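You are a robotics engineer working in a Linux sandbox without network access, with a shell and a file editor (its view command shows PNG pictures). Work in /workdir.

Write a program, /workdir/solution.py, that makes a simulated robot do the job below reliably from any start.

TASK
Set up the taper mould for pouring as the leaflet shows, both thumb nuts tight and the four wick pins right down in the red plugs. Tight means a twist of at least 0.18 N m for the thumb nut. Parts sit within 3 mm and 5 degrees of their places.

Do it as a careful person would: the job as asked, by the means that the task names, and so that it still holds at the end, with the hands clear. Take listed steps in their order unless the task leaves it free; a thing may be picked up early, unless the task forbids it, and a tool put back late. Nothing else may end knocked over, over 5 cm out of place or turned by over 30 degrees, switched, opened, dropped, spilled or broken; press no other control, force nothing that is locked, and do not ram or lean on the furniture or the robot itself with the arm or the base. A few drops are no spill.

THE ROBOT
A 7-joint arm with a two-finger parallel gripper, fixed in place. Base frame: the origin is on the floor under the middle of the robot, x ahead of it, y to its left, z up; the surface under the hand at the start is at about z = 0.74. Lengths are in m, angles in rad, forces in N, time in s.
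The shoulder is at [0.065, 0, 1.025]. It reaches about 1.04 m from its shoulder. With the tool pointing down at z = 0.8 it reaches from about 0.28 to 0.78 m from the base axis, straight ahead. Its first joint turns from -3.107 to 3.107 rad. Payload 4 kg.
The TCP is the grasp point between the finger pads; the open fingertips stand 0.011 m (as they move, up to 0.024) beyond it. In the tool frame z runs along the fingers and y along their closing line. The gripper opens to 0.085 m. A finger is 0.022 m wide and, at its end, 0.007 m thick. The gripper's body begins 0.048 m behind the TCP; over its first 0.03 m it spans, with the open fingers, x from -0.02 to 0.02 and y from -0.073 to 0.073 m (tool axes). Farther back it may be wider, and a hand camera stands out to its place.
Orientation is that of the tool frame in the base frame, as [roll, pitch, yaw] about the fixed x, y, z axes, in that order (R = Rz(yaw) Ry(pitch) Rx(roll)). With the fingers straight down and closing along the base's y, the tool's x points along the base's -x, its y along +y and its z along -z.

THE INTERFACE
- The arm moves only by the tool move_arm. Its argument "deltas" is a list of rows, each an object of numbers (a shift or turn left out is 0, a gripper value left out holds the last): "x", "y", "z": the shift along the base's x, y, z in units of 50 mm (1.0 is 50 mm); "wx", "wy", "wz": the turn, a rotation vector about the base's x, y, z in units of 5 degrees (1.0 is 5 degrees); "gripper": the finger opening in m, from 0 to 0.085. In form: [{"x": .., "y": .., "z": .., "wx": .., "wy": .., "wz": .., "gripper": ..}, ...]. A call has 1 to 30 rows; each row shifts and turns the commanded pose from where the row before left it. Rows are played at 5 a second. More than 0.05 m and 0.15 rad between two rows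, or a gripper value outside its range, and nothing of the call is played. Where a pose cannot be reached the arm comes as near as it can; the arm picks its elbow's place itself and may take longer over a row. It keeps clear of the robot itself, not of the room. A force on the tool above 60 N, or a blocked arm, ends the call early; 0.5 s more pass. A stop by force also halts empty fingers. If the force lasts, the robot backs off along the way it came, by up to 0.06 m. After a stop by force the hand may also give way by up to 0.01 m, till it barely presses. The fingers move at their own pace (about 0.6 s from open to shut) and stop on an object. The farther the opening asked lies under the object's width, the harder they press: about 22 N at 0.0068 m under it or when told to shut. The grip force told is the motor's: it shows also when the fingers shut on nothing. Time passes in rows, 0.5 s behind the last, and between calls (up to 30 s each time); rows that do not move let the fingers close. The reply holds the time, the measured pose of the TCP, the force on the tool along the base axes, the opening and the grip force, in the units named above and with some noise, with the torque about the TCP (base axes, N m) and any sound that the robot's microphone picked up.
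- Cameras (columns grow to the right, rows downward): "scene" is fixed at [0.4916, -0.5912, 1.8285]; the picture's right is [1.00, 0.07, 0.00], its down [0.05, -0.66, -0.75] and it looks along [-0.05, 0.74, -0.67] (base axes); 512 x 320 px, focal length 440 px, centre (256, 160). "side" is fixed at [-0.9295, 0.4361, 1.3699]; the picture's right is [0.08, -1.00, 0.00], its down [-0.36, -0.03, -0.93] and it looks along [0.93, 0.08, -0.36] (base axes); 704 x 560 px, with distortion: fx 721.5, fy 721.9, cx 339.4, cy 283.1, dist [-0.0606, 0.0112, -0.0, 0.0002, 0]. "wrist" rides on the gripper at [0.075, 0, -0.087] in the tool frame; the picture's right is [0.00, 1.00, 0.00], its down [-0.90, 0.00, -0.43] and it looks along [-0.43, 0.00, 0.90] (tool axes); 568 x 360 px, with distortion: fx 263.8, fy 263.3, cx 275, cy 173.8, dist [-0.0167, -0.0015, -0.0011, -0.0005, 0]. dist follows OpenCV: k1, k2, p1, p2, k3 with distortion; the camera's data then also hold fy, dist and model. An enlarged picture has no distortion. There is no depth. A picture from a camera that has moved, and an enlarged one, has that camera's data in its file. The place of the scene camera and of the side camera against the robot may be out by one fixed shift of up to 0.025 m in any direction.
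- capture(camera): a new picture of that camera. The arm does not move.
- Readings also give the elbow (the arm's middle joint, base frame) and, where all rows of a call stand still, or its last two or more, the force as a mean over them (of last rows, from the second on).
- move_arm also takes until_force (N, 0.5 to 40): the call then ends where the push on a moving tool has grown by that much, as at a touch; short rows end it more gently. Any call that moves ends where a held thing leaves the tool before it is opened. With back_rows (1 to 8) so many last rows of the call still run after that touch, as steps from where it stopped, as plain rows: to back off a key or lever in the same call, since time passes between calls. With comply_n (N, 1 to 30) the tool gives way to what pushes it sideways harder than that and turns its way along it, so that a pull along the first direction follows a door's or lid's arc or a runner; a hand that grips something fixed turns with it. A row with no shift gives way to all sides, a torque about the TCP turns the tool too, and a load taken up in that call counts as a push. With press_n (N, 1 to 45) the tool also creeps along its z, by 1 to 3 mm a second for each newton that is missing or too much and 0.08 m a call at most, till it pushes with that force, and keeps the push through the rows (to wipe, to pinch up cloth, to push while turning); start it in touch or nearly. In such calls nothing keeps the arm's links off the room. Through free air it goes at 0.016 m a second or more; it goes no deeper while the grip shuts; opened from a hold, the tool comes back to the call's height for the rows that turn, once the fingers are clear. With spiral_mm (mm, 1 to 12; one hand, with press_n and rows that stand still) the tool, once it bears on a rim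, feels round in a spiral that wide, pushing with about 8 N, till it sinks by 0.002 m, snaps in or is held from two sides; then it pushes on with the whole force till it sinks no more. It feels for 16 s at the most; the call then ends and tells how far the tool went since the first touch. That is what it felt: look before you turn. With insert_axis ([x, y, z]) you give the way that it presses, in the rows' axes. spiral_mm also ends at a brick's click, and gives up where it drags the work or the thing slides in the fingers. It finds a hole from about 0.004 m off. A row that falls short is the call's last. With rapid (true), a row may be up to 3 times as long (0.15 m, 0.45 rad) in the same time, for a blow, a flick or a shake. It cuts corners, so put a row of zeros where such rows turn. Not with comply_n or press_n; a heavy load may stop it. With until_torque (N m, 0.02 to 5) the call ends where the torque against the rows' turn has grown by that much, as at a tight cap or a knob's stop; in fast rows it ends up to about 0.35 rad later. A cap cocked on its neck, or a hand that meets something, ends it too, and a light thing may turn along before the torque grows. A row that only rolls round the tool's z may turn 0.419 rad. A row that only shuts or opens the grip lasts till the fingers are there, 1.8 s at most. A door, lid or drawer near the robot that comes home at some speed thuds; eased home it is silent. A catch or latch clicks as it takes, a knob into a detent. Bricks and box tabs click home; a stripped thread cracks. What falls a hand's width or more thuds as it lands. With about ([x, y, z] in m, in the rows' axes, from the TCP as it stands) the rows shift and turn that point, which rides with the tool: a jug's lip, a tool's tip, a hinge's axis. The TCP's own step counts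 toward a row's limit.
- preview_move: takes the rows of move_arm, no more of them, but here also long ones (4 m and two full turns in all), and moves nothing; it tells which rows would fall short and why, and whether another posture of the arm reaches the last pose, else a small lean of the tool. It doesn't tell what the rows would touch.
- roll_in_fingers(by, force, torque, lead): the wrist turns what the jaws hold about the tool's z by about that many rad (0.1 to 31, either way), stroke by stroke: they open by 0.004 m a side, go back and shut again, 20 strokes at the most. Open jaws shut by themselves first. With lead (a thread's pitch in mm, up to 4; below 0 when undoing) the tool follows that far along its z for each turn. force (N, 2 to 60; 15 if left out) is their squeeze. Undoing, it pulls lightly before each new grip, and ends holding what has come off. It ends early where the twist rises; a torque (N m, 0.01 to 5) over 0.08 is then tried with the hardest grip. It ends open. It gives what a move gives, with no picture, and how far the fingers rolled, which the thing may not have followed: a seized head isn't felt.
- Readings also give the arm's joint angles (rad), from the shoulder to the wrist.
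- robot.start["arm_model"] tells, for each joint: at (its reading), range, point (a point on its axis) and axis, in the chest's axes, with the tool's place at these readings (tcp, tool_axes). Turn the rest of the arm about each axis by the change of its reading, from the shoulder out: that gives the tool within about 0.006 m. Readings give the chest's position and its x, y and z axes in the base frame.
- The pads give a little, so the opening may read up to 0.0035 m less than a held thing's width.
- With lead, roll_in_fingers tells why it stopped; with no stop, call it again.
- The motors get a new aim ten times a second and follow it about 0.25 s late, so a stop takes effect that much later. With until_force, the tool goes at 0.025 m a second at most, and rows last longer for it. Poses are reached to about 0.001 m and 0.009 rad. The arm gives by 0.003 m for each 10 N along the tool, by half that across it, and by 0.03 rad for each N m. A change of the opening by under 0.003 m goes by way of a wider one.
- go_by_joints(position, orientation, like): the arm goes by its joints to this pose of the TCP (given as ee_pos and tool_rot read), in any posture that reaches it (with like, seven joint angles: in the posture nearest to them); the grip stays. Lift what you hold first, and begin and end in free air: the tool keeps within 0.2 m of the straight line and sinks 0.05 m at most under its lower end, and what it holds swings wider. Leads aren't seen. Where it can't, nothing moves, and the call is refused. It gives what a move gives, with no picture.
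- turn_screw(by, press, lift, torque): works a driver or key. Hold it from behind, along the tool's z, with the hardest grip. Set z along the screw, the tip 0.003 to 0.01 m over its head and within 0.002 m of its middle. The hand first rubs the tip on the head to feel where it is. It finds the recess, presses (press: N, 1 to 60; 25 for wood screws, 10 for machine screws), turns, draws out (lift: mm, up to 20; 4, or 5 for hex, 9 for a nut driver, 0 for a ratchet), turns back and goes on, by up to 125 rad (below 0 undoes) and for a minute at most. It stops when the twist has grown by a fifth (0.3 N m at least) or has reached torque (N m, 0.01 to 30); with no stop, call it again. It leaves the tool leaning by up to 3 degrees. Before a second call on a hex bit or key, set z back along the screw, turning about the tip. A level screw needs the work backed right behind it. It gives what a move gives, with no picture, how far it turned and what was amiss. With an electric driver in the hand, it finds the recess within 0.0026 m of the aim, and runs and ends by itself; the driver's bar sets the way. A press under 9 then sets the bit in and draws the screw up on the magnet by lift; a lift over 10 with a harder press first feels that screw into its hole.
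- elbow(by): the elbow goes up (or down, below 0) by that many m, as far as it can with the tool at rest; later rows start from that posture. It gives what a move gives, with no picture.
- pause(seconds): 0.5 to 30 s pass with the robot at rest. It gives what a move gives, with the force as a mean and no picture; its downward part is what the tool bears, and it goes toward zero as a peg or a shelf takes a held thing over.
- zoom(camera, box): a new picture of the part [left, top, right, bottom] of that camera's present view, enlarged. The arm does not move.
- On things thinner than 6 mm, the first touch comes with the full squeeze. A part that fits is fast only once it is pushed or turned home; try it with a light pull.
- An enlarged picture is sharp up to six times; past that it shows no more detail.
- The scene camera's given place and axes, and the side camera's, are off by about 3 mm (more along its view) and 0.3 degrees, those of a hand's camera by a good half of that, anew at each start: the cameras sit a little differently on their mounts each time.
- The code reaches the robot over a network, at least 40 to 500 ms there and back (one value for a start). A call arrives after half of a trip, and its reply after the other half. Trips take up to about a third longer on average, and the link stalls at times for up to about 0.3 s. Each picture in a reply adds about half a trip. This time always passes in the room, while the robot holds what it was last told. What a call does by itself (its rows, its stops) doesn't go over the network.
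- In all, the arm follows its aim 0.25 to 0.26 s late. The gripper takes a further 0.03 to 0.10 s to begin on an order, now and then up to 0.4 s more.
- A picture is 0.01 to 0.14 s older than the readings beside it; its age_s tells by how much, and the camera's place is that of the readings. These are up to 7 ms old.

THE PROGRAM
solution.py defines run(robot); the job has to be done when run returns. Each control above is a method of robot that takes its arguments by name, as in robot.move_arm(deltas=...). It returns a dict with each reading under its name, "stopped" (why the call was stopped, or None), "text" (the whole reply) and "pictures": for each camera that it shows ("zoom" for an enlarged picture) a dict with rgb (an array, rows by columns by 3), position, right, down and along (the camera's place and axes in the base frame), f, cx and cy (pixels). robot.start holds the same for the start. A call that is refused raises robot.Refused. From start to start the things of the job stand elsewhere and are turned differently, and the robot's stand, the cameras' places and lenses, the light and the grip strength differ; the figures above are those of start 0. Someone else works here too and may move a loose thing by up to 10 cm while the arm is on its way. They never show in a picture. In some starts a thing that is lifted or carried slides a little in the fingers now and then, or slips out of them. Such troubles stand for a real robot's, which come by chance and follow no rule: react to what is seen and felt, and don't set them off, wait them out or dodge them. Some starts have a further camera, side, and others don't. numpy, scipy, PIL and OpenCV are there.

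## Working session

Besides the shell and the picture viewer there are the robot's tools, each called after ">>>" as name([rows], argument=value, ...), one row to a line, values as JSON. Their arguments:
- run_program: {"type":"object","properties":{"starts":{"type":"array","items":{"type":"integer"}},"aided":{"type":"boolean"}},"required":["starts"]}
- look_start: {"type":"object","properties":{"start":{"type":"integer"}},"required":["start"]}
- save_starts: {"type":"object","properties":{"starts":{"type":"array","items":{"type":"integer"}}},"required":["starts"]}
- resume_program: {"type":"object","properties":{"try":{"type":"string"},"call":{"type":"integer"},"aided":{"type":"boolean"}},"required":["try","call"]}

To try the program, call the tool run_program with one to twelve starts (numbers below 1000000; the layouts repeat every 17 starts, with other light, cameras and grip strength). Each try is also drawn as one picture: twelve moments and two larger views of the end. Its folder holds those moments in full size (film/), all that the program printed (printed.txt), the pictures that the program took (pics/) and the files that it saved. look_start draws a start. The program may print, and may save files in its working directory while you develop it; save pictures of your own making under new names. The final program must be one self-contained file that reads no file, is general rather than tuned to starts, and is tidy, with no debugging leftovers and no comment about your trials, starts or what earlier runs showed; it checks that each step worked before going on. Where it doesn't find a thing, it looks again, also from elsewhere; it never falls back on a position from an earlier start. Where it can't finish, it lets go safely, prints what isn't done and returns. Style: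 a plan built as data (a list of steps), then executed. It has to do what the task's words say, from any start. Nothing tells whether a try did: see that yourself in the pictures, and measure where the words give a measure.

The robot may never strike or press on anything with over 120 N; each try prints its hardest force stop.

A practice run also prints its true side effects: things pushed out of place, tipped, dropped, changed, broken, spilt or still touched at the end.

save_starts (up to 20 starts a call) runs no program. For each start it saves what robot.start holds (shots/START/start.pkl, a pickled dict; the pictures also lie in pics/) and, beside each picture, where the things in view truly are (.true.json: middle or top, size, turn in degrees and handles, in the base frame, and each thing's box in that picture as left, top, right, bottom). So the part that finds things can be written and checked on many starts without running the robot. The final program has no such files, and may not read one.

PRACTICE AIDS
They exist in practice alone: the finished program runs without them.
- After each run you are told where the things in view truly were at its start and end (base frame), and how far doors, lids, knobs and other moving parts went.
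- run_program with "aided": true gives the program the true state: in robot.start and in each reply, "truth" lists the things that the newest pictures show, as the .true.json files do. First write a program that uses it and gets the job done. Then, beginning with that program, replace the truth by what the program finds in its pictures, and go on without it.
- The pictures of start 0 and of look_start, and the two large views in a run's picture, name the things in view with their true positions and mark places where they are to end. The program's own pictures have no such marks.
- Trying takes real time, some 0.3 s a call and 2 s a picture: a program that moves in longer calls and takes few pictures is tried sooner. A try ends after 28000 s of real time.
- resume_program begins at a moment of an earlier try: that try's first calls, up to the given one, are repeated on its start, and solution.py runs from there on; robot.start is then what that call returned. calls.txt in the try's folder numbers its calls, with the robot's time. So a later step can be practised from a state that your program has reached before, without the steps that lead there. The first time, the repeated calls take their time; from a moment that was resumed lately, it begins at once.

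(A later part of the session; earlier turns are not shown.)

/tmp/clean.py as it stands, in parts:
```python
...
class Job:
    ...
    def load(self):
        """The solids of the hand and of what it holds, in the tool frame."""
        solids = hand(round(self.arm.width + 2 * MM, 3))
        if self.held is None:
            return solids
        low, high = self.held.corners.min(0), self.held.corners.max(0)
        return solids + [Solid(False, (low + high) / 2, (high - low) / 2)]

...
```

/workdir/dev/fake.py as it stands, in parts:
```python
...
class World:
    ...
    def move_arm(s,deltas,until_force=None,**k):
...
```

```bash
cd /workdir; cat src/d_finder.py; cat dev/fake.py
```

```text
# ---------------------------------------------------------------------------------------------------
# Finding things: patches of colour on level planes give guesses, which the edge models then test
# ---------------------------------------------------------------------------------------------------

WOOD = np.array([0.38, 0.42])

# Colours by log(red / green), log(green / blue) and log brightness against the bench's wood.
COLOURS = {
    "wood": lambda warm, yellow, light: (abs(warm - 0.4) < 0.2) & (abs(yellow - 0.42) < 0.2),
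    "foreign": lambda *tint: ~COLOURS["wood"](*tint),
    "red": lambda warm, yellow, light: (warm > 0.7) & (yellow < 0.45),
    "green": lambda warm, yellow, light: (warm < -0.25) & (yellow > 0.1),
    "blue": lambda warm, yellow, light: (warm < -0.08) & (yellow < -0.17),
    "gold": lambda warm, yellow, light: (yellow - 0.5 * warm > 0.5) & (warm > 0.05),
    "white": lambda warm, yellow, light: (abs(warm) < 0.2) & (abs(yellow) < 0.17) & (light > -0.5),
    "black": lambda warm, yellow, light: (light < -0.95) & (warm > -0.35) & (yellow > -0.35),
    "beech": lambda warm, yellow, light: (abs(warm - 0.11) < 0.11) & (abs(yellow - 0.33) < 0.17),
}

# A thing shows as a patch of colour at a height in mm. The patch may be a ring with a `wall`, or the rim
# of a mass that is at least `bulk` wide. `rests` are the poses that the thing may have over its patch;
# a fallen pin has none, as its shank shows how it lies.
Sign = namedtuple("Sign", "colour height patch rests spread wall bulk", defaults=(math.inf, 0))


def resting(height, about=X, degrees=0, at=(0, 0, 0), turns=1):
    """The poses of a part that is turned over by some degrees, with a point of it at a height in mm."""
    rotations = [turn(2 * math.pi * k / turns * Z) @ turn(degrees * DEG * about) for k in range(turns)]
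    return [pose((height * Z - rotation @ at) * MM, rotation) for rotation in rotations]


RACK_FLOOR = 6.5
FLAT, LOOSE = leeway(8, 1.5, 1, 4), leeway(8, 10, 12, 20)
SIGNS = {
    LEAFLET: [Sign("foreign", 10, block(215, 20, 1), resting(25, X, 60, (0, 29, 0), 2), leeway(50, 2, 1, 3),
                   bulk=0.11)],
    BASE: [Sign("blue", 15, block(135, 40, 1), [pose(x * MM * X) for x in both(15, 30, 45)], FLAT)],
    HEAD: [Sign("green", 18, block(132, 24, 1), resting(0) + resting(24, X, 180), leeway(8, 4, 3, 4)),
           Sign("green", 35, block(132, 14, 1), resting(24, X, 90, (0, 0, 12), 2), leeway(8, 4, 3, 4))],
    GUIDE: [Sign("white", 17, block(132, 10, 1), resting(12) + resting(0), leeway(8, 5, 4, 4))],
    PLUG: [Sign("red", 14, drum(15, 1), resting(0) + resting(24, X, 180), FLAT),
           Sign("red", 16, drum(15, 1), resting(14.4, Y, 90, (0, 0, 10), 8), leeway(5, 2, 6, 25))],
    NUT: [Sign("gold", 12, drum(13, 1), resting(0) + resting(14, X, 180), FLAT),
          Sign("gold", 16, drum(12, 1), resting(13, Y, 90, (0, 0, 9), 8), leeway(5, 2, 3, 25))],
    TUBE: [Sign("white", top, drum(13.2, 1), resting(top - 90), leeway(6, 4, 1, 1), 3.4 * MM) for top in (90, 100)]
    + [Sign("white", 25, block(42, 10, 1), resting(13, Y, 90, (0, 0, 45)) + resting(35, Y, 60, (0, 0, 45), 2), LOOSE)],
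    PIN: [Sign("black", 132, drum(7, 1), resting(RACK_FLOOR), leeway(6, 2, 1, 1)),
          Sign("black", 7, drum(8, 1), None, leeway(4, 3, 3, 3))],
}

# The heights in mm of what a fallen thing may lie on: the bench, things on it, and the top of the mould.
FLOORS = (*range(0, 43, 6), 118, 126, 134, 142, 154)


def tints(view):
    return view.log[..., 0] - view.log[..., 1], view.log[..., 1] - view.log[..., 2], view.log.max(-1)


def within(polygon, point):
    """How far inside a level polygon a point lies."""
    return cv2.pointPolygonTest(polygon, (float(point[0]), float(point[1])), True)


def apart(kind, place, middles):
    return all(norm(carry(place, kind.middle) - middle) > 0.85 * kind.width for middle in middles)


def thin_lines(knob, ways, views):
    """How plainly the pictures show a thin line along each of some ways from a knob, and how much of it is in view."""
    points = knob + ways[:, None] * np.linspace(0.1, 0.97, 12)[:, None] * PIN.middle[2]
    total, count = np.zeros((2, len(ways)))
    for view in views:
        if view.frames(points).any():
            aside = 3 * MM * unit(np.cross(ways[:, None], points - view.eye))
            left, middle, right = (sample(view.log, view.project(points + side * aside)) for side in (-1, 0, 1))
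            ridge = norm([middle - left, middle - right], axis=-1).min(0) - norm(left - right, axis=-1) / 2
            shown = view.shows(points)
            total, count = total + (np.clip(ridge / 0.25, 0, 1) * shown).sum(1), count + shown.sum(1)
    return total, count


def along_shank(knob, views):
    """The pose of a pin with its knob at a point, turned to where the pictures show its shank."""
    length = PIN.middle[2]
    ways = np.vstack([circle(180) * math.cos(slope) + math.sin(slope) * Z for slope in np.arange(-87, 45, 3) * DEG])
    ways = ways[knob[2] + length * ways[:, 2] > BENCH - 5 * MM]
    total, count = thin_lines(knob, ways, views)
    way = ways[(total / (count + 12)).argmax()]
    return pose(knob + length * way, turn(swing(Z, -way)))


def rated(kind, place, quality, views):
    """A fit's pose and its agreement. A pin is judged by its shank as well, as any dark spot may pass for a knob."""
    if kind is not PIN:
        return place, quality
    total, count = thin_lines(carry(place, PIN.middle), -place[None, :3, 2], views)
    return place, quality + min(0.15, 0.6 * (total[0] - 0.3 * count[0]) / (count[0] + 8))


def up_to_tip(place, view):
    """A held pin's pose, swung about its knob till its tip is where a picture shows the shank to end; or None.

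    Pose and view are in the tool frame, where the pin can swing about y alone.
    """
    knob = carry(place, PIN.middle)
    shank = place[:3, 3] - knob
    arc = np.stack([turn(angle * DEG * Y) @ shank for angle in np.arange(-14, 14, 0.15)])
    tips = knob + arc + np.arange(-5, 5.1, 0.25)[:, None, None] * MM * Y
    left, right, *inside = (sample(view.log, view.project(tips + y * MM * Y)) for y in (-2.6, 2.6, -0.8, 0, 0.8))
    ridge = norm([inside - left, inside - right], axis=-1).min(0).mean(0)
    plain = (norm(left - right, axis=-1) < 0.3) & view.frames(tips)
    scores = np.cumsum(plain * (np.minimum(ridge, 0.3) - 0.15), axis=1).max(0)
    end = scores.argmax()
    if scores[end] < 1:
        return None
    side = (plain * np.minimum(ridge, 1))[:, max(0, end - 40):end].sum(1).argmax()
    return turned(place, swing(shank, tips[side, end] - knob), knob)


class Chart:
    """Pictures laid out on level planes over a part of the bench. A `quorum` of them should show each place."""

    def __init__(self, views, centre, radius, bench=None, quorum=0.5):
        self.views, self.bench, self.quorum = views, bench, quorum
        self.low, self.span = np.array(centre[:2]) - radius, 2 * radius
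        colours = [np.stack(tints(view), -1)[::4, ::4].reshape(-1, 3) for view in views]
        woods = [each[COLOURS["wood"](*each.T)] for each in colours]
        usual = np.median(np.vstack(woods + [[*WOOD, 5.2]]), axis=0)
        self.casts = [(*usual[:2] - WOOD, np.median(wood[:, 2]) if len(wood) > 1000 else usual[2]) for wood in woods]

    def points(self, height, cell):
        steps = np.arange(round(self.span / cell)) * cell
        x, y = np.meshgrid(self.low[0] + steps, self.low[1] + steps)
        return np.stack([x, y, np.full_like(x, height)], -1)

    def share(self, colour, height, cell):
        """For each cell of a level plane, the share of the pictures that show a colour there."""
        count = round(self.span / cell)
        total, seen = np.zeros((2, count, count), np.float32)
        coarse = self.points(height, 6 * MM)
        square = np.float32([(0, 0), (1, 0), (0, 1), (1, 1)])
        for view, cast in zip(self.views, self.casts):
            shown = view.shows(coarse)
            if shown.any():
                mask = COLOURS[colour](*(tint - shift for tint, shift in zip(tints(view), cast))).astype(np.float32)
                mask = cv2.GaussianBlur(mask, (0, 0), max(0.3, 0.4 * cell / view.pixel_size(coarse[shown][0])))
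                cells = (view.on_level(square * 200, height)[:, :2] - self.low) / cell
                mapping = cv2.getPerspectiveTransform(square * 200, cells.astype(np.float32))
                weight = cv2.warpAffine(shown.astype(np.float32), np.eye(2, 3) * 6 * MM / cell, (count, count))
                total += cv2.warpPerspective(mask, mapping, (count, count)) * weight
                seen += weight
        return total / np.maximum(seen, self.quorum)

    def bench_under(self, point):
        """The outline of the bench that a point stands on."""
        points = self.points(BENCH, 5 * MM)[..., :2]
        labels, _ = ndimage.label(ndimage.binary_opening(self.share("wood", BENCH, 5 * MM) > 0.6, iterations=3))
        near = labels[(norm(points - point[:2], axis=-1) < 0.2) & (labels > 0)]
        return cv2.convexHull(points[np.isin(labels, near)].astype(np.float32))

    def fixtures(self, known):
        """Points on the beech racks and rests, with the known ones that the chart doesn't show.

        The wide ones stand high, the slim ones low.
        """
        inside = ((known[:, :2] > self.low + 0.02) & (known[:, :2] < self.low + self.span - 0.02)).all(1)
        hidden = known[~inside | (sum(view.shows(known) for view in self.views) < 3)]
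        cell = 4 * MM
        points, beech = self.points(BENCH, cell), self.share("beech", BENCH + 15 * MM, cell) > 0.6
        beech = ndimage.binary_opening(beech) & (ndimage.uniform_filter(self.share("wood", BENCH, cell), 40) > 0.3)
        wide = ndimage.binary_opening(ndimage.binary_closing(beech, iterations=3), np.ones((6, 6)))
        return np.vstack([hidden, points[beech] + 10 * MM * Z, *(points[wide] + z * MM * Z for z in (23, 36))])

    def clearings(self):
        """Points on the bench with bare wood round them."""
        cell = 5 * MM
        points, bare = self.points(BENCH, cell), self.share("wood", BENCH, cell) > 0.6
        room = ndimage.distance_transform_edt(bare) * cell
        return [point for point in points[::4, ::4][room[::4, ::4] > 0.02] if within(self.bench, point) > 0.02]

    def patches(self, sign, floor, taken):
        """The scores and frames of the places on a floor where a sign's patch shows, away from some points."""
        length, width, _ = sign.patch.half
        cell = np.clip(min(width / 3, sign.wall / 2.5), 1.3 * MM, 5 * MM)
        share = self.share(sign.colour, BENCH + (floor + sign.height) * MM, cell)
        if sign.bulk:
            core = ndimage.distance_transform_edt(ndimage.uniform_filter(share, 5) > 0.3) * cell > sign.bulk / 2
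            share *= ndimage.distance_transform_edt(~core) * cell < 0.7 * sign.bulk
        margin = np.clip(width / 2, 3 * MM, 8 * MM)
        steps = np.arange(-math.ceil((length + margin) / cell), math.ceil((length + margin) / cell) + 1) * cell
        grid = np.stack([*np.meshgrid(steps, steps), np.zeros((len(steps),) * 2)], -1)
        angles = [0.0] if sign.patch.round else np.arange(0, math.pi, min(10 * DEG, 0.6 * width / length))
        best, heading = np.zeros((2, *share.shape), np.float32)
        for angle in angles:
            depth = distance([sign.patch._replace(half=np.array([length, width, 1]))], grid @ turn(angle * Z))
            inside = (depth < 0) & (depth > -sign.wall)
            around = ~inside & (depth < margin)
            score = cv2.filter2D(share, -1, inside / inside.sum() - around / around.sum())
            heading[score > best] = angle
            best = np.maximum(best, score)
        peaks = np.argwhere((best > 0.3) & (best == ndimage.maximum_filter(best, round(2 * width / cell) + 1)))
        found = []
        for peak in sorted(map(tuple, peaks), key=lambda peak: -best[peak]):
            spot = self.low + np.array(peak[::-1]) * cell
            if (self.bench is None or within(self.bench, spot) > 0) and all(norm(spot - t[:2]) > width for t in taken):
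                found.append((best[peak], pose((*spot, BENCH + floor * MM), turn(heading[peak] * Z))))
        return found

    def guesses(self, sign, frame):
        if sign.rests is None:
            return [along_shank(carry(frame, sign.height * MM * Z), self.views)]
        return [frame @ rest for rest in sign.rests]

    def find(self, kind, wanted, taken=(), floors=(0,)):
        """Poses with their agreements, the best first, for things of a kind that are not at the taken points."""
        trials, found = [], []
        for floor, sign in itertools.product(floors, SIGNS[kind]):
            for _, frame in self.patches(sign, floor, taken)[:wanted + 3]:
                reach = 2 * sign.spread[0] / 3 + 2 * MM
                fits = [rated(kind, *fit(kind, guess, self.views, sign.spread, reach), self.views)
                        for guess in self.guesses(sign, frame)]
                trials.append(max(fits, key=lambda trial: trial[1] + 0.1 * (lean(trial[0]) < 10 * DEG)))
            found = []
            for place, quality in sorted(trials, key=lambda trial: -trial[1]):
                if apart(kind, place, [*taken, *(carry(other, kind.middle) for other, _ in found)]):
                    found.append((place, quality))
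            if sum(quality > 0.7 for _, quality in found) >= wanted:
                break
        return found

    def examine(self, kind, guess, likely):
        """The best `likely` pose, with its agreement, for a thing near a guess that may lie anyhow and on anything."""
        def starts():
            yield [guess]
            for sign in SIGNS[kind]:
                patches = [patch for floor in FLOORS for patch in self.patches(sign, floor, ())[:1]]
                for _, frame in sorted(patches, key=lambda patch: -patch[0])[:2]:
                    yield self.guesses(sign, frame)

        best = (None, 0.0)
        for guesses in starts():
            place, quality = best_fit(kind, guesses, self.views, LOOSE, 9 * MM)
            tipped = [turned(place, angle * DEG * axis, carry(place, kind.middle))
                      for angle in (0, 12, 30) for axis in circle(4 if angle else 1) @ place[:3, :3].T]
            for trial in (place, quality), best_fit(kind, tipped, self.views, LOOSE, 7 * MM, 0.8):
                place, quality = rated(kind, *trial, self.views)
                shown = sum(visible(kind, place, view) > 0.4 for view in self.views)
                if quality > best[1] and shown >= 2 and likely(place):
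                    best = (place, quality)
            if best[1] > 0.8:
                break
        return best

"""Offline stand-in: exact kinematics, stubbed vision, random slips. usage: fake.py layout seed slip [v]"""
import sys; sys.path.insert(0,'/workdir/dev')
from util import *
import time, math, traceback, types
S=types.ModuleType('sol'); sys.modules['sol']=S
exec(compile(''.join(open(f).read() for f in sorted(glob.glob('/workdir/src/*.py'))),'/tmp/clean.py','exec'),S.__dict__)
globals().update({k:v for k,v in S.__dict__.items() if not k.startswith('__') and k not in('run','fit','grid')})
K={k.name:k for k in S.SIGNS}; V=False
def log(*a):
    if V: print(*a,flush=True)
class World:
    class Refused(Exception): pass
    def __init__(s,layout,seed,slip):
        s.rng=np.random.default_rng(seed); s.slip=slip; s.W=W=pickle.load(open(f'/workdir/dev/w{layout}.pkl','rb'))
        s.base=Thing(BASE,W['base']); s.things=[]; s.notes=[]; s.drops=[]
        for k,p in W['things']:
            k=K[k]
            if lean(p)<8*DEG:
                z=p[2,3]-BENCH; p=level(p); p[2,3]+= 0.012 if k is GUIDE else 0.0065 if k is PIN else 0.01 if z>0.006 else 0
            s.things.append(Thing(k,p))
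        s.tool=station(0.5,0.45,1.2); s.w=0.085; s.held=None; s.fuse=None; s.clock=0; s.calls=0; s.start=s.reply(); s.twist={}
        s.start['pictures']={'wrist':dict(f=263.8,cx=275,cy=173.8,rgb=np.zeros((360,568,3),'u1'))}
    def reply(s,stopped=None,**k):
        s.calls+=1
        return {'ee_pos':s.tool[:3,3].copy(),'tool_rot':Rotation.from_matrix(s.tool[:3,:3]).as_euler('xyz'),'gripper_width':s.w,'stopped':stopped,'wrist_force':[0,0,0],'joint angles':joints(s.tool) or [bearing(s.tool[:3,3]),0,0,0,0,0,0],**k}
    def seat_of(s,t,tol=3*MM):
        l=inverse(s.base.place)@t.place; m=carry(l,t.kind.middle)
        if lean(l)<4*DEG or t.kind is TUBE and lean(l)>176*DEG:
            for q in SEATS:
                if q.kind is t.kind and norm(m[:2]-(q.x*MM,0))<tol: return q,(m[2]-t.kind.middle[2])/MM
        return None,None
    def fixed(s):
        P=[s.W['fixtures'],COLUMN]
        if s.W['leaflet'] is not None: P.append(carry(s.W['leaflet'],LEAFLET.skin))
        return np.vstack(P)
    def touch(s,tool,sink):
        if lowest(tool,s.w)<BENCH: return 'bench'
        for t in s.things+[s.base]:
            if t is not s.held and norm(t.middle-tool[:3,3])<0.4 and clearance(tool,hand(round(s.w,4)),t.skin)<-0.7*MM: return t
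        if clearance(tool,hand(round(s.w,4)),s.fixed())<-4*MM: return 'fixture'
        if s.held:
            h=Thing(s.held.kind,tool@s.rel); q,foot=s.seat_of(h)
            if q: return 'seat' if sink and foot<(q.home if q.kind is PIN else q.foot)-0.3 else None
            if sink and h.skin[:,2].min()<BENCH-0.6*MM: return 'rest'
            if norm(h.middle-s.src)>0.06:
                for t in s.things+[s.base]:
                    if t is not s.held and norm(t.middle-h.middle)<0.3 and t.gap(h)<-1.5*MM: return t
    def scatter(s,t,at,radius,keep=False):
        k=t.kind
        for n in range(300):
            r=s.rng.random()
            R=np.eye(3) if r<(0.3 if k.round else 0.85) and k is not PIN else turn(math.pi*X) if r<0.55 and k in(PLUG,NUT) or k is HEAD and r<0.93 else turn(90*DEG*Y) if k.round else turn(90*DEG*X) if k is HEAD else np.eye(3)
            if k is PIN: R=turn(87.7*DEG*Y)
            R=t.place[:3,:3] if keep else turn(s.rng.uniform(0,7)*Z)@R
            c=k.skin@R.T; xy=at[:2]+s.rng.normal(size=2)*radius*(1+n/100)
            new=Thing(k,pose(np.r_[xy-(R@k.middle)[:2],BENCH-c[:,2].min()],R))
            if min(within(s.W['outline'],p) for p in new.corners)>0.005 and all(o.gap(new)>0.5*MM and new.gap(o)>0.5*MM for o in s.things+[s.base] if o is not t) and distance(k.solids,carry(inverse(new.place),s.fixed())).min()>0.002:
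                t.place=new.place; log('   ** now',k.name,(t.middle*1e3).round(),round(lean(t.place)/DEG)); return
        raise RuntimeError('no place')
    def fingers(s,o):
        if s.held:
            if o>s.w:
                t,s.held,s.w=s.held,None,o
                if s.seat_of(t)[0] is None:
                    gap=t.skin[:,2].min()-BENCH
                    if gap>0.014: s.notes.append(f'released {t.kind.name} {gap*1e3:.0f} up')
                    if gap>0.014 or 8<lean(t.place)/DEG<82: s.scatter(t,t.middle,0.01)
            return
        w=o
        if o<s.w:
            for t in s.things:
                l=carry(inverse(s.tool),carry(t.place,skin(t.kind.solids,1.5*MM))) if norm(t.middle-s.tool[:3,3])<0.2 else np.zeros((0,3))
                l=l[(abs(l[:,0])<0.011)&(l[:,2]<0.024)&(l[:,2]>-0.02)&(abs(l[:,1])<s.w/2)]
                if len(l):
                    l=l[l[:,2]<fingertip(min(0.085,np.ptp(l[:,1])))]
                    if len(l) and np.ptp(l[:,1])>w:
                        w=np.ptp(l[:,1]); s.held=t; t.place=shifted(t.place,-(l[:,1].max()+l[:,1].min())/2*s.tool[:3,1]); s.rel=inverse(s.tool)@t.place; s.src=t.middle
                        s.fuse=s.rng.integers(4,30) if s.rng.random()<s.slip else None
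        s.w=w
    def move_arm(s,deltas,until_force=None,**k):
        assert 1<=len(deltas)<=30; s.clock+=0.2*len(deltas)+1
        if s.held is None and s.rng.random()<s.slip/40 and s.tool[2,3]>0.95:
            c=[t for t in s.things if s.seat_of(t)[0] is None and t.kind is not PIN]
            if c: t=c[s.rng.integers(len(c))]; s.drops.append('moved '+t.kind.name); s.scatter(t,t.middle,0.04,True)
        for r in deltas:
            d=np.array([r.get(a,0) for a in 'xyz'])*0.05; w=np.array([r.get(a,0) for a in('wx','wy','wz')])*5*DEG
            assert norm(d)<=0.0501 and norm(w)<=0.1501,(d,w)
            if 'gripper' in r: assert 0<=r['gripper']<=0.085; s.fingers(r['gripper'])
            n=1 if s.tool[2,3]>1.06 else math.ceil(norm(d)/(0.001 if until_force and norm(d)<0.011 else 0.012)) or 1
            for i in range(n if norm(d)+norm(w)>0 else 0):
                new=pose(s.tool[:3,3]+d/n,turn(w/n)@s.tool[:3,:3])
                if norm(new[:3,3]-WRIST*new[:3,2]-SHOULDER)>UPPER_ARM+FOREARM: s.notes.append('reach'); return s.reply('short')
                hit=s.touch(new,d[2]<-1e-5)
                if isinstance(hit,Thing) and s.w==0:
                    q,foot=s.seat_of(hit)
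                    if q and q.kind is PIN and foot>q.home: hit.place=shifted(hit.place,d/n); hit=None
                    elif not q and abs(d[2])<1e-4: hit.place=shifted(hit.place,d/n); hit=None
                    elif until_force: s.dragging=hit; return s.reply('force')
                elif s.w==0 and getattr(s,'dragging',None) and until_force==15 and abs(d[2])<1e-4: s.dragging.place=shifted(s.dragging.place,d/n)
                if hit is not None and not(d[2]>0 and norm(d[:2])<0.3*d[2] and s.touch(s.tool,False)):
                    if hit not in('seat','rest'): s.notes.append(f'hit {hit if isinstance(hit,str) else hit.kind.name} f={until_force} held={s.held and s.held.kind.name}'); log('   **',s.notes[-1],s.tool[:3,3])
                    if until_force or hit in('seat','rest'): return s.reply('force')
                s.tool=new
                if s.held: s.held.place=new@s.rel
            if s.held and s.fuse is not None:
                s.fuse-=1
                if s.fuse<0:
                    t,s.held,s.w=s.held,None,0; s.drops.append(t.kind.name); s.scatter(t,t.middle,0.04); return s.reply('left')
        return s.reply()
    def go_by_joints(s,position,orientation,like): s.tool=pose(position,Rotation.from_euler('xyz',orientation).as_matrix()); return s.reply()
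    def roll_in_fingers(s,by,force,torque,lead):
        t=min((t for t in s.things if t.kind is NUT),key=lambda t:norm(t.middle-s.tool[:3,3])); q,foot=s.seat_of(t)
        room=max(0,foot-141.8)*2*math.pi; a=min(by,15.4,room); d=-a/2/math.pi*MM*Z; t.place=shifted(t.place,d); s.tool=shifted(s.tool,d); s.clock+=4*a+5
        return s.reply('torque asked for' if a==room else None,**{'fingers rolled':a})
    def zoom(s,camera,box):
        assert 0<=box[0]<box[2]<=568 and 0<=box[1]<box[3]<=360,box
        c=s.tool@LENS; k=142/(box[2]-box[0]); s.clock+=0.5
        return s.reply(pictures={'zoom':dict(rgb=np.zeros((90,142,3),'u1'),position=c[:3,3],right=c[:3,0],down=c[:3,1],along=c[:3,2],f=263.8*k,cx=(275-box[0])*k,cy=(173.8-box[1])*k)})
    def shot(s): return [Thing(t.kind,t.place) for t in s.things+[s.base]]
_vi=S.View.__init__
def vinit(v,p): _vi(v,p); v.cam0=v.camera.copy(); v.things=R.shot()
S.View.__init__=vinit
def seen(kind,views):
    out={}
    for v in views:
        F=v.camera@inverse(v.cam0)
        for i,t in enumerate(v.things):
            if t.kind is kind and v.frames(carry(F@t.place,kind.corners)).any() and visible(kind,F@t.place,v)>0.04: out[i]=F@t.place
    return list(out.values())
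def ffit(kind,guess,views,spread,reach):
    for p in sorted(seen(kind,views),key=lambda p:norm(carry(p,kind.middle)-carry(guess,kind.middle)))[:1]:
        c=[p@pose(2*kind.middle,turn(math.pi*X))]*kind.reversible+[p]; p=max(c,key=lambda p:p[:3,2]@guess[:3,2])
        if kind.round: p=pose(p[:3,3],turn(swing(guess[:3,2],p[:3,2]))@guess[:3,:3])
        elif p[:3,0]@guess[:3,0]<0: p=p@pose(rotation=turn(math.pi*Z))
        if norm(carry(p,kind.corners)-carry(guess,kind.corners),axis=1).max()<reach+2*MM: return shifted(p,R.rng.normal(size=3)*0.15*MM),0.9
    return guess,0.1
S.fit=ffit; S.agreement=lambda k,p,v:ffit(k,p,v,0,0)[1]; S.calibrate=lambda k,g,v:(np.eye(4),R.base.place,0.95 if len(v)>2 else 0)
class FChart:
    def __init__(s,views,centre,radius,bench=None,quorum=0): s.views,s.c,s.r=views,np.array(centre[:2]),radius
    def bench_under(s,p): return R.W['outline']
    def fixtures(s,known): return R.W['fixtures']
    def clearings(s): return R.W['spots']
    def find(s,kind,wanted,taken=(),floors=(0,)):
        if kind is LEAFLET: return [(R.W['leaflet'],0.9)]
        return [(p,0.9) for p in seen(kind,s.views) if apart(kind,p,taken) and abs(carry(p,kind.middle)[:2]-s.c).max()<s.r]
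    def examine(s,kind,guess,likely):
        c=[x for x in s.find(kind,1) if likely(x[0])]
        return min(c,key=lambda x:norm(carry(x[0],kind.middle)-carry(guess,kind.middle))) if c and len(s.views)>1 else (None,0)
def ftip(place,view):
    if R.held is None: return None
    assert view.frames(place[None,:3,3]).all()
    return pose(R.rel[:3,3],turn(swing(place[:3,2],R.rel[:3,2]))@place[:3,:3])
S.up_to_tip=ftip
S.Chart=FChart
CNT={}
def wrap_(n):
    f=getattr(S.Job,n)
    def g(*a,**k):
        CNT[n]=CNT.get(n,0)+1; t=time.time(); log('>',n,*[(x.kind.name,x.x) for x in a if isinstance(x,Seat)],*[(x.kind.name,(x.middle*1e3).round().tolist(),round(lean(x.place)/DEG)) for x in a if isinstance(x,Thing)],*[(round(x.cost,1),round(180-lean(x.pick.tool)/DEG),round(180-lean(x.drop.tool)/DEG)) for x in a if isinstance(x,Transfer)])
        try: return f(*a,**k)
        finally:
            if time.time()-t>8 and n in('stage','put_away'): log('   slow',n,round(time.time()-t))
    setattr(S.Job,n,g)
for n in 'fetch take stage drag put_away recover study screw press'.split(): wrap_(n)
def trial(layout,seed,slip):
    global R; R=World(layout,seed,slip); CNT.clear(); out=[]; t=time.time(); S.print=lambda *a:(out.append(a[0]),log('PRINT',*a))
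    try: S.run(R)
    except Exception: out.append('CRASH '+traceback.format_exc()[-700:])
    ok=sum(R.seat_of(t)[0] is not None and abs(R.seat_of(t)[1]-R.seat_of(t)[0].home)<2 for t in R.things)
    print(f'L{layout} s{seed}','OK' if ok==16 else f'FAIL {ok}',f'sim {R.clock:.0f} calls {R.calls} cpu {time.time()-t:.0f}',{k:v for k,v in CNT.items() if k in('stage','drag','put_away','recover')},R.drops,R.notes[:6],[o for o in out if not o.startswith('Not done') and 'left the fingers' not in o][:5],flush=True)
if __name__=='__main__':
    V=len(sys.argv)>4
    for seed in sys.argv[2].split(','):
        for l in sys.argv[1].split(','): trial(int(l),int(seed),float(sys.argv[3]))
```

```bash
cd /workdir; sed -n 86,125p runs/020_start137/trace.txt | cut -c1-220; ls runs/020_start137; sed -n 100,112p runs/020_start137/calls.txt | cut -c1-400; for r in runs/019_*; do echo $r $(grep -o "j3 [-0-9.]*" $r/trace.txt | awk '{if($2<m)m=$2; if($2>M)M=$2} END{print m,M}') go_b $(grep -c " go_b" $r/trace.txt) refused $(grep -c "REFUSED" $r/trace.txt); done
```

```text
   #102 t272 move[5] {'until_force': 20} p [ 409.3 -100.8  816.2] F [-0.7  0.0 -0.5] w26.1 j3 -1.2 j7 -1.1 
> set_down
   #103 t276 move[24]  p [ 427.7 -135.6  949.5] F [-0.9 -0.2 -1.5] w26.1 j3 -1.8 j7 0.1 
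   #104 t277 move[7] {'until_force': 20} p [ 426.8 -134.4  963.2] F [ 0.1 -0.7 -1.0] w26.1 j3 -1.8 j7 0.0 
   #105 t278 move[5]  p [ 426.2 -133.6  972.2] F [ 1.0  0.0 -0.5] w26.1 j3 -1.8 j7 0.0 
   REFUSED go_by_joints it found no way there; nothing moved
   REFUSED go_by_joints it found no way there; nothing moved
   REFUSED go_by_joints it found no way there; nothing moved
   REFUSED go_by_joints it found no way there; nothing moved
   REFUSED go_by_joints it found no way there; nothing moved
   REFUSED go_by_joints it found no way there; nothing moved
   REFUSED go_by_joints it found no way there; nothing moved
   REFUSED go_by_joints it found no way there; nothing moved
   REFUSED go_by_joints it found no way there; nothing moved
   REFUSED go_by_joints it found no way there; nothing moved
   #106 t281 move[8]  p [ 426.0 -133.5  971.0] F [-0.7  0.4  0.0] w26.1 j3 -1.8 j7 0.0 
!! Setback the arm did not get there
> recover
   #107 t282 move[5] {'until_force': 20} p [ 425.1 -132.1  982.9] F [-0.2 -0.9 -0.5] w26.1 j3 -1.9 j7 0.0 
> put_away
> set_down
   #108 t284 move[27]  p [ 422.9 -131.4  979.5] F [ 0.5  0.0 -1.0] w26.1 j3 -1.8 j7 0.3 
   #109 t285 move[7] {'until_force': 20} p [ 422.2 -129.4  991.9] F [ 1.3 -0.4 -0.5] w26.1 j3 -1.8 j7 0.3 
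   #110 t286 move[5]  p [ 420.9 -128.9 1001.7] F [ 0.3 -0.6 -0.2] w26.1 j3 -1.9 j7 0.3 
   REFUSED go_by_joints it found no way there; nothing moved
   REFUSED go_by_joints it found no way there; nothing moved
   REFUSED go_by_joints it found no way there; nothing moved
   REFUSED go_by_joints it found no way there; nothing moved
   REFUSED go_by_joints it found no way there; nothing moved
   REFUSED go_by_joints it found no way there; nothing moved
   REFUSED go_by_joints it found no way there; nothing moved
   REFUSED go_by_joints it found no way there; nothing moved
   REFUSED go_by_joints it found no way there; nothing moved
   REFUSED go_by_joints it found no way there; nothing moved
   #111 t289 move[25]  p [ 420.2 -127.8  995.8] F [ 0.7  0.4 -0.5] w26.1 j3 -1.8 j7 0.6 
!! Setback the arm did not get there
Traceback (most recent call last):
  File "solution.py", line 2210, in work
    try: f()
         ~^^
calls.txt
charts.pkl
film
film.png
fits.pkl
pics
printed.txt
scene.pkl
solution.py
trace.txt
100 267.4 s move_arm
101 268.7 s move_arm
102 271.5 s move_arm
103 276.0 s move_arm
104 277.4 s move_arm
105 278.2 s move_arm
106 280.8 s move_arm
107 282.1 s move_arm
108 284.1 s move_arm
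109 285.4 s move_arm
110 286.2 s move_arm
111 289.2 s move_arm
runs/019_start120 -1.4 2.2 go_b 4 refused 0
runs/019_start121 -1.5 1.2 go_b 3 refused 0
runs/019_start122 -1.4 1.0 go_b 0 refused 0
runs/019_start123 -1.3 1.4 go_b 2 refused 0
runs/019_start124 -1.5 2.0 go_b 3 refused 0
runs/019_start125 -1.5 1.8 go_b 2 refused 0
runs/019_start126 -1.6 1.1 go_b 2 refused 0
runs/019_start127 -1.8 1.0 go_b 1 refused 0
runs/019_start128 -1.3 2.1 go_b 1 refused 0
runs/019_start129 -2.3 2.1 go_b 4 refused 0
runs/019_start131 -1.2 1.1 go_b 2 refused 0
runs/019_start134 -1.4 1.6 go_b 4 refused 0
```

```bash
cd /workdir; python3 -c "
import pickle,glob
s=pickle.load(open(sorted(glob.glob('shots/*/start.pkl'))[0],'rb'))
print(s.keys()); 
import pprint; pprint.pprint(s['arm_model'],width=160); print(s['text'][:1500])
"
```

```text
dict_keys(['stopped', 'text', 'clock', 'ee_pos', 'tool_rot', 'wrist_force', 'moment', 'gripper_width', 'grip_force', 'joint angles', 'elbow', 'chest position', 'chest axes', 'pictures', 'arm_model'])
{'at': [1.48388, 0.34523, -0.05184, 1.38387, 0.01955, 1.41145, 1.60658],
 'axis': [[0.0, 0.0, 1.0],
          [-0.9962, 0.0867, 0.0],
          [-0.0293, -0.3371, -0.941],
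          [-0.9991, 0.0381, 0.0175],
          [-0.0349, -0.987, 0.1572],
          [-0.9994, 0.0351, -0.0018],
          [-0.0019, -0.0015, 1.0]],
 'point': [[0.06, 0.0, -0.1284],
           [0.0654, -0.0005, 0.0],
           [0.0779, 0.0699, 0.198],
           [0.0777, 0.1411, 0.396],
           [0.0786, 0.347, 0.3634],
           [0.0821, 0.4516, 0.3468],
           [0.0822, 0.4518, 0.1793]],
 'range': [[-3.05433, 3.05433], [-2.19911, 2.19911], [-3.05433, 3.05433], [0.03491, 2.53073], [-3.05433, 3.05433], [-2.04204, 2.04204], [-3.05433, 3.05433]],
 'slides': [False, False, False, False, False, False, False],
 'tcp': [0.0825, 0.4521, 0.0373],
 'tool_axes': [[-1.0, -0.0007, -0.0019], [-0.0007, 1.0, 0.0015], [0.0019, 0.0015, -1.0]]}
clock: 0.0
ee_pos: [0.0826, 0.4521, 1.0622]
tool_rot: [3.14, 0.002, -3.14]
wrist_force: [0.2, 0.1, -0.9]
moment: [0.03, -0.03, 0.02]
gripper_width: 0.0854
grip_force: 0.1
joint angles: [1.484, 0.346, -0.052, 1.384, 0.019, 1.412, 1.606]
elbow: [0.0765, 0.1405, 1.421]
chest position: [0.0002, 0.0001, 1.025]
chest axes: [[1.0, 0.0002, 0.0], [-0.0002, 1.0, 0.0], [0.0, 0.0, 1.0]]
```

```bash
cd /workdir; cat src/*.py > solution.py; cat >> solution.py <<'EOF'

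def run(robot):
    def show(tag, r):
        print(tag, 't%.1f' % r['clock'], np.round(r['ee_pos'], 4), np.round(r['tool_rot'], 2), 'J', np.round(r['joint angles'], 2), 'elbow', np.round(r['elbow'], 3), r['stopped'], '|', r['text'][:200].replace('\n', ' / ') if tag.startswith('elb') else '')
    show('start', robot.start)
    r = robot.move_arm(deltas=[{'z': 0.3}] * 5); show('up', r); print(r['text'])
    try: print(robot.preview_move(deltas=[{'z': 1}] * 3)['text'])
    except Exception as e: print(e)
    for k in range(3):
        try: r = robot.elbow(by=0.3); show('elbow', r)
        except robot.Refused as e: print('refused', e)
    r = robot.move_arm(deltas=[{'z': 0.3}] * 5); show('up', r)
    r = robot.move_arm(deltas=[{'y': 0.5}] * 5); show('y', r)
    try: r = robot.elbow(by=0.3); show('elbow', r)
    except robot.Refused as e: print('refused', e)
    try: r = robot.elbow(by=0.3); show('elbow', r)
    except robot.Refused as e: print('refused', e)
EOF
```

```text
(no output)
```

>>> resume_program(try="020_start137", call=103, aided=true)

```text
start 137: the program ran to its end; ended at 284 s after 9 calls; force stops 0; side effects: tm nut0 is still touched; picture: runs/021_start137/film.png
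truly, at the start (base frame, m): mould base middle [0.495, 0.016, 0.817], turned 180.0 degrees; tip plug middle [0.465, 0.445, 0.752], turned -38.0 degrees; tip plug middle [0.542, 0.44, 0.752], turned -108.0 degrees; tip plug middle [0.521, 0.257, 0.752], turned -74.0 degrees; tip plug middle [0.406, 0.256, 0.752], turned 139.0 degrees; mould tube middle [0.609, 0.505, 0.785], turned -147.0 degrees; mould tube middle [0.474, 0.141, 0.785], turned -114.0 degrees; mould tube middle [0.643, 0.119, 0.785], turned -77.0 degrees; mould tube middle [0.649, 0.564, 0.785], turned 7.0 degrees; pouring head middle [0.768, 0.487, 0.752], turned 116.0 degrees; pin guide middle [0.693, -0.191, 0.756], turned -88.0 degrees; wick pin middle [0.592, -0.102, 0.812], turned -85.0 degrees; wick pin middle [0.596, -0.152, 0.812], turned -85.0 degrees; wick pin middle [0.598, -0.201, 0.812], turned -85.0 degrees; wick pin middle [0.602, -0.25, 0.812], turned -85.0 degrees; thumb nut middle [0.451, -0.117, 0.747], turned -122.0 degrees
truly, at the end (base frame, m): mould base middle [0.495, 0.016, 0.817], turned 180.0 degrees; tip plug middle [0.465, 0.445, 0.752], turned -38.0 degrees; tip plug middle [0.542, 0.44, 0.752], turned -108.0 degrees; tip plug middle [0.521, 0.257, 0.752], turned -74.0 degrees; tip plug middle [0.406, 0.256, 0.752], turned 139.0 degrees; mould tube middle [0.609, 0.505, 0.785], turned -147.0 degrees; mould tube middle [0.474, 0.141, 0.785], turned -114.0 degrees; mould tube middle [0.643, 0.119, 0.785], turned -77.0 degrees; mould tube middle [0.649, 0.564, 0.785], turned 7.0 degrees; pouring head middle [0.768, 0.487, 0.752], turned 116.0 degrees; pin guide middle [0.693, -0.191, 0.756], turned -88.0 degrees; wick pin middle [0.592, -0.102, 0.812], turned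 -85.0 degrees; wick pin middle [0.596, -0.152, 0.812], turned -85.0 degrees; wick pin middle [0.598, -0.201, 0.812], turned -85.0 degrees; wick pin middle [0.602, -0.25, 0.812], turned -85.0 degrees; thumb nut middle [0.414, 0.004, 0.962], turned -96.0 degrees
 (1 is at the shoulder); short by 0.016 m and 0.0 rad)
joints allow a turn about the tool's z of: [2.967, -2.967]
chest position: [0.0002, -0.0001, 1.025]
chest axes: [[1.0, 0.0, 0.0], [0.0, 1.0, 0.0], [0.0, 0.0, 1.0]]
would fall short: row 1, 2, 3 (row 1: joint 1, 6 at its end (1 is at the shoulder); short by 0.041 m and 0.0 rad; no clear posture reaches the last pose from here; it does with the tool turned by [0.087, -0.209, -0.122] rad about the base axes)
elbow t276.6 [ 0.428  -0.1345  0.9643] [ 2.83  0.52 -1.18] J [-3.06 -1.02 -1.83  1.25 -0.67  2.05  0.05] elbow [0.42  0.043 1.24 ] None | clock: 276.6 / ee_pos: [0.428, -0.1345, 0.9643] / tool_rot: [2.828, 0.515, -1.176] / wrist_force: [0.6, 0.4, 0.3] / moment: [-0.02, -0.01, 0.02] / gripper_width: 0.026 / grip_force: 37.9 / joint angles: [-3.06, -1.
elbow t277.6 [ 0.428  -0.1345  0.9644] [ 2.83  0.52 -1.18] J [-3.06 -1.02 -1.83  1.25 -0.67  2.05  0.05] elbow [0.42  0.043 1.24 ] None | clock: 277.6 / ee_pos: [0.428, -0.1345, 0.9644] / tool_rot: [2.828, 0.515, -1.176] / wrist_force: [-0.5, -0.4, 0.2] / moment: [0.0, 0.0, -0.02] / gripper_width: 0.026 / grip_force: 37.9 / joint angles: [-3.06, -1.0
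elbow t278.5 [ 0.428  -0.1345  0.9643] [ 2.83  0.52 -1.18] J [-3.06 -1.02 -1.83  1.25 -0.67  2.05  0.05] elbow [0.42  0.043 1.24 ] None | clock: 278.5 / ee_pos: [0.428, -0.1345, 0.9643] / tool_rot: [2.828, 0.515, -1.176] / wrist_force: [0.7, -0.5, -0.4] / moment: [-0.03, -0.02, -0.01] / gripper_width: 0.026 / grip_force: 38.2 / joint angles: [-3.06, 
up t279.6 [ 0.4264 -0.1327  0.9792] [ 2.83  0.51 -1.17] J [-3.06 -0.98 -1.86  1.24 -0.64  2.05  0.03] elbow [0.408 0.04  1.254] None | 
y t281.2 [ 0.4263 -0.0057  0.9788] [ 2.83  0.51 -1.17] J [-2.77 -0.9  -1.88  1.4  -0.68  2.   -0.19] elbow [0.363 0.134 1.284] None | 
elbow t283.2 [ 0.4263 -0.0063  0.9788] [ 2.83  0.51 -1.17] J [-3.   -0.68 -2.47  1.41 -0.43  1.79 -0.51] elbow [0.322 0.054 1.354] None | clock: 283.2 / ee_pos: [0.4263, -0.0063, 0.9788] / tool_rot: [2.831, 0.51, -1.171] / wrist_force: [0.4, 0.2, -0.6] / moment: [-0.02, 0.0, -0.01] / gripper_width: 0.026 / grip_force: 37.4 / joint angles: [-3.004, -0
elbow t284.3 [ 0.4261 -0.0064  0.9788] [ 2.83  0.51 -1.17] J [-3.06 -0.65 -2.58  1.41 -0.39  1.77 -0.56] elbow [0.314 0.038 1.358] None | clock: 284.3 / ee_pos: [0.4261, -0.0064, 0.9788] / tool_rot: [2.831, 0.508, -1.171] / wrist_force: [-0.2, 0.3, -0.2] / moment: [-0.01, 0.0, -0.02] / gripper_width: 0.026 / grip_force: 37.9 / joint angles: [-3.06, -
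```

```bash
cd /workdir; for r in 135 136 138; do cat runs/020_start$r/printed.txt | cut -c1-160; done; grep -n -B14 -A3 "did not close" runs/020_start13*/trace.txt | cut -d/ -f2- | cut -c1-230
```

```text
setback nut the nut has left the fingers
put pin w12.8 want l90 got l88 off [ 1.0 -1.0 -1.0]
drag pin l88 pick 1 True slide [ 35.0   0.0   0.0] moved [13.0  0.0 -1.0] l88
drag pin l88 pick -1 True slide [ 35.0   0.0   0.0] moved [ 1.0 -1.0  1.0] l87
drag pin l87 pick 0 True slide [ 35.0   0.0   0.0] moved [31.0  6.0 -1.0] l87
setback pin the fingers did not close on the pin
calls 230 real 1025 cpu 308
setback plug the plug is not as it was seen
put tube w25.5 want l90 got l90 off [-1.0 -5.0 -1.0]
drag tube l90 pick 1 True slide [ 35.0   0.0   0.0] moved [15.0 -0.0 -1.0] l90
drag tube l90 pick 0 True slide [ 35.0   0.0   0.0] moved [34.0 -4.0  0.0] l90
calls 148 real 558 cpu 77
put pin w12.8 want l90 got l88 off [-0.0 -0.0 -2.0]
drag pin l88 pick 1 True slide [-32.0  13.0   0.0] moved [-17.0  13.0  -0.0] l88
drag pin l88 pick -1 True slide [ 13.0  32.0   0.0] moved [-0.0  0.0  0.0] l88
drag pin l88 pick 0 True slide [ 13.0  32.0   0.0] moved [13.0 29.0 -0.0] l90
setback pin the fingers did not close on the pin
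calls 158 real 627 cpu 97
020_start135/trace.txt-164-> take ('pin', [400.0, -300.0, 746.0], 87) cost 3.4 tilt 3/0 open 21
020_start135/trace.txt-165-   #183 t609 move[30]  p [ 405.3 -268.2  923.7] F [ 0.9  0.5 -0.3] w20.9 j3 -0.4 j7 -1.4 
020_start135/trace.txt-166-   #184 t610 move[3]  p [ 406.2 -267.2  923.5] F [-0.2  0.0  0.6] w20.9 j3 -0.4 j7 -1.4 
020_start135/trace.txt-167-     fit pin pics [186] q0.84 d [-0.3  0.1 -1.2] rot [ 0.2 -0.1 -1.1] foot0.3 err [ 1.9  1.0 -1.7] i18
020_start135/trace.txt-168-     fit pin pics [186] q0.81 d [-0.0 -0.2 -0.0] rot [ 0.0 -0.0 -0.0] foot1.3 err [ 1.9  0.9 -0.8] i19
020_start135/trace.txt-169-     fit pin pics [186] q0.81 d [ 0.0  0.1 -0.3] rot [ 0.1 -0.0  0.0] foot1.2 err [ 1.9  0.9 -1.0] i20
020_start135/trace.txt-170-   #187 t616 move[8] {'until_force': 6} p [ 405.9 -268.0  803.5] F [ 0.1  0.8  0.2] w20.9 j3 -0.3 j7 -1.5 
020_start135/trace.txt-171-     fit pin pics [186, 188] q0.85 d [ 0.2  0.1 -1.0] rot [ 0.2 -0.0  0.0] foot0.8 err [ 2.1  1.0 -1.5] i21
020_start135/trace.txt-172-     fit pin pics [186, 188] q0.86 d [-0.1 -0.2 -0.0] rot [-0.0  0.0 -0.0] foot1.5 err [ 2.1  0.8 -0.8] i22
020_start135/trace.txt-173-     fit pin pics [188] q0.94 d [ 0.2 -0.2 -0.1] rot [-0.1  0.0  0.0] foot1.1 err [ 2.3  0.6 -1.1] i23
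020_start135/trace.txt-174-   #189 t619 move[5] {'until_force': 6} p [ 407.4 -266.9  768.0] F [ 0.0  0.4 -0.6] w20.9 j3 -0.3 j7 -1.5 
020_start135/trace.txt-175-   #190 t620 move[2] {'until_force': 6} p [ 406.7 -267.5  767.4] F [ 1.0  0.3 -0.5] w20.9 j3 -0.3 j7 -1.5 
020_start135/trace.txt-176-   #191 t622 move[2]  p [ 407.3 -267.9  770.3] F [-0.2  0.3  0.4] w0.0 j3 -0.3 j7 -1.5 stopped in row 2: the held thing left the tool; the commanded pose is now the measured one
020_start135/trace.txt-177-   #192 t623 move[2]  p [ 407.6 -268.0  770.5] F [-0.5  0.2  2.4] w20.7 j3 -0.3 j7 -1.5 
020_start135/trace.txt:178:!! Setback the fingers did not close on the pin
020_start135/trace.txt-179-> recover
020_start135/trace.txt-180-   #193 t626 move[5] {'until_force': 20} p [ 406.8 -268.6  820.5] F [-0.4 -0.4 -0.3] w20.7 j3 -0.3 j7 -1.4 
020_start135/trace.txt-181-> inspect
--
020_start138/trace.txt-98-     examine pin pics 107 113 c11 cpu4 q0.97 [ 439.0 -205.0  746.0] l90 e2;
020_start138/trace.txt-99-> search
020_start138/trace.txt-100-> take ('pin', [439.0, -205.0, 746.0], 90) cost 3.3 tilt 0/0 open 21
020_start138/trace.txt-101-   #114 t340 move[29]  p [ 414.8 -182.6  923.3] F [ 0.4  0.4 -0.1] w21.3 j3 -0.7 j7 -0.6 
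020_start138/trace.txt-102-     fit pin pics [116] q0.79 d [-0.4  0.3 -0.7] rot [-0.2 -0.2  0.8] foot4.7 err [-0.2  0.8  0.3] i6
020_start138/trace.txt-103-     fit pin pics [116] q0.79 d [ 0.1 -0.1 -0.0] rot [-0.0 -0.0 -0.0] foot5.1 err [-0.1  0.7  0.7] i7
020_start138/trace.txt-104-     fit pin pics [116] q0.79 d [-0.0  0.0 -0.2] rot [-0.1 -0.1  0.0] foot4.7 err [-0.2  0.7  0.4] i8
020_start138/trace.txt-105-   #117 t347 move[8] {'until_force': 6} p [ 414.0 -181.8  801.4] F [ 0.0  0.6 -0.1] w21.3 j3 -0.5 j7 -0.8 
020_start138/trace.txt-106-     fit pin pics [116, 118] q0.81 d [-0.1 -0.1 -1.1] rot [-0.4 -0.4 -0.0] foot2.8 err [-0.2  0.7 -0.9] i9
020_start138/trace.txt-107-     fit pin pics [116, 118] q0.81 d [ 0.2 -0.2 -0.0] rot [-0.0 -0.0 -0.0] foot3.9 err [ 0.0  0.5  0.2] i10
020_start138/trace.txt-108-     fit pin pics [118] q0.85 d [ 0.1 -0.2 -0.1] rot [-0.1 -0.1 -0.0] foot3.4 err [ 0.1  0.3 -0.0] i11
020_start138/trace.txt-109-   #119 t350 move[5] {'until_force': 6} p [ 414.5 -182.1  768.2] F [-0.5 -0.9  0.1] w21.3 j3 -0.5 j7 -0.9 
020_start138/trace.txt-110-   #120 t352 move[2]  p [ 415.2 -182.4  770.3] F [-0.5  0.8  4.4] w0.0 j3 -0.5 j7 -0.9 
020_start138/trace.txt-111-   #121 t354 move[2]  p [ 415.4 -182.4  770.9] F [-0.7 -0.2  1.9] w20.7 j3 -0.5 j7 -0.9 
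020_start138/trace.txt:112:!! Setback the fingers did not close on the pin
020_start138/trace.txt-113-> recover
020_start138/trace.txt-114-   #122 t357 move[5] {'until_force': 20} p [ 414.3 -181.7  819.2] F [-0.3 -0.3  0.1] w20.7 j3 -0.6 j7 -0.8 
020_start138/trace.txt-115-> inspect
```

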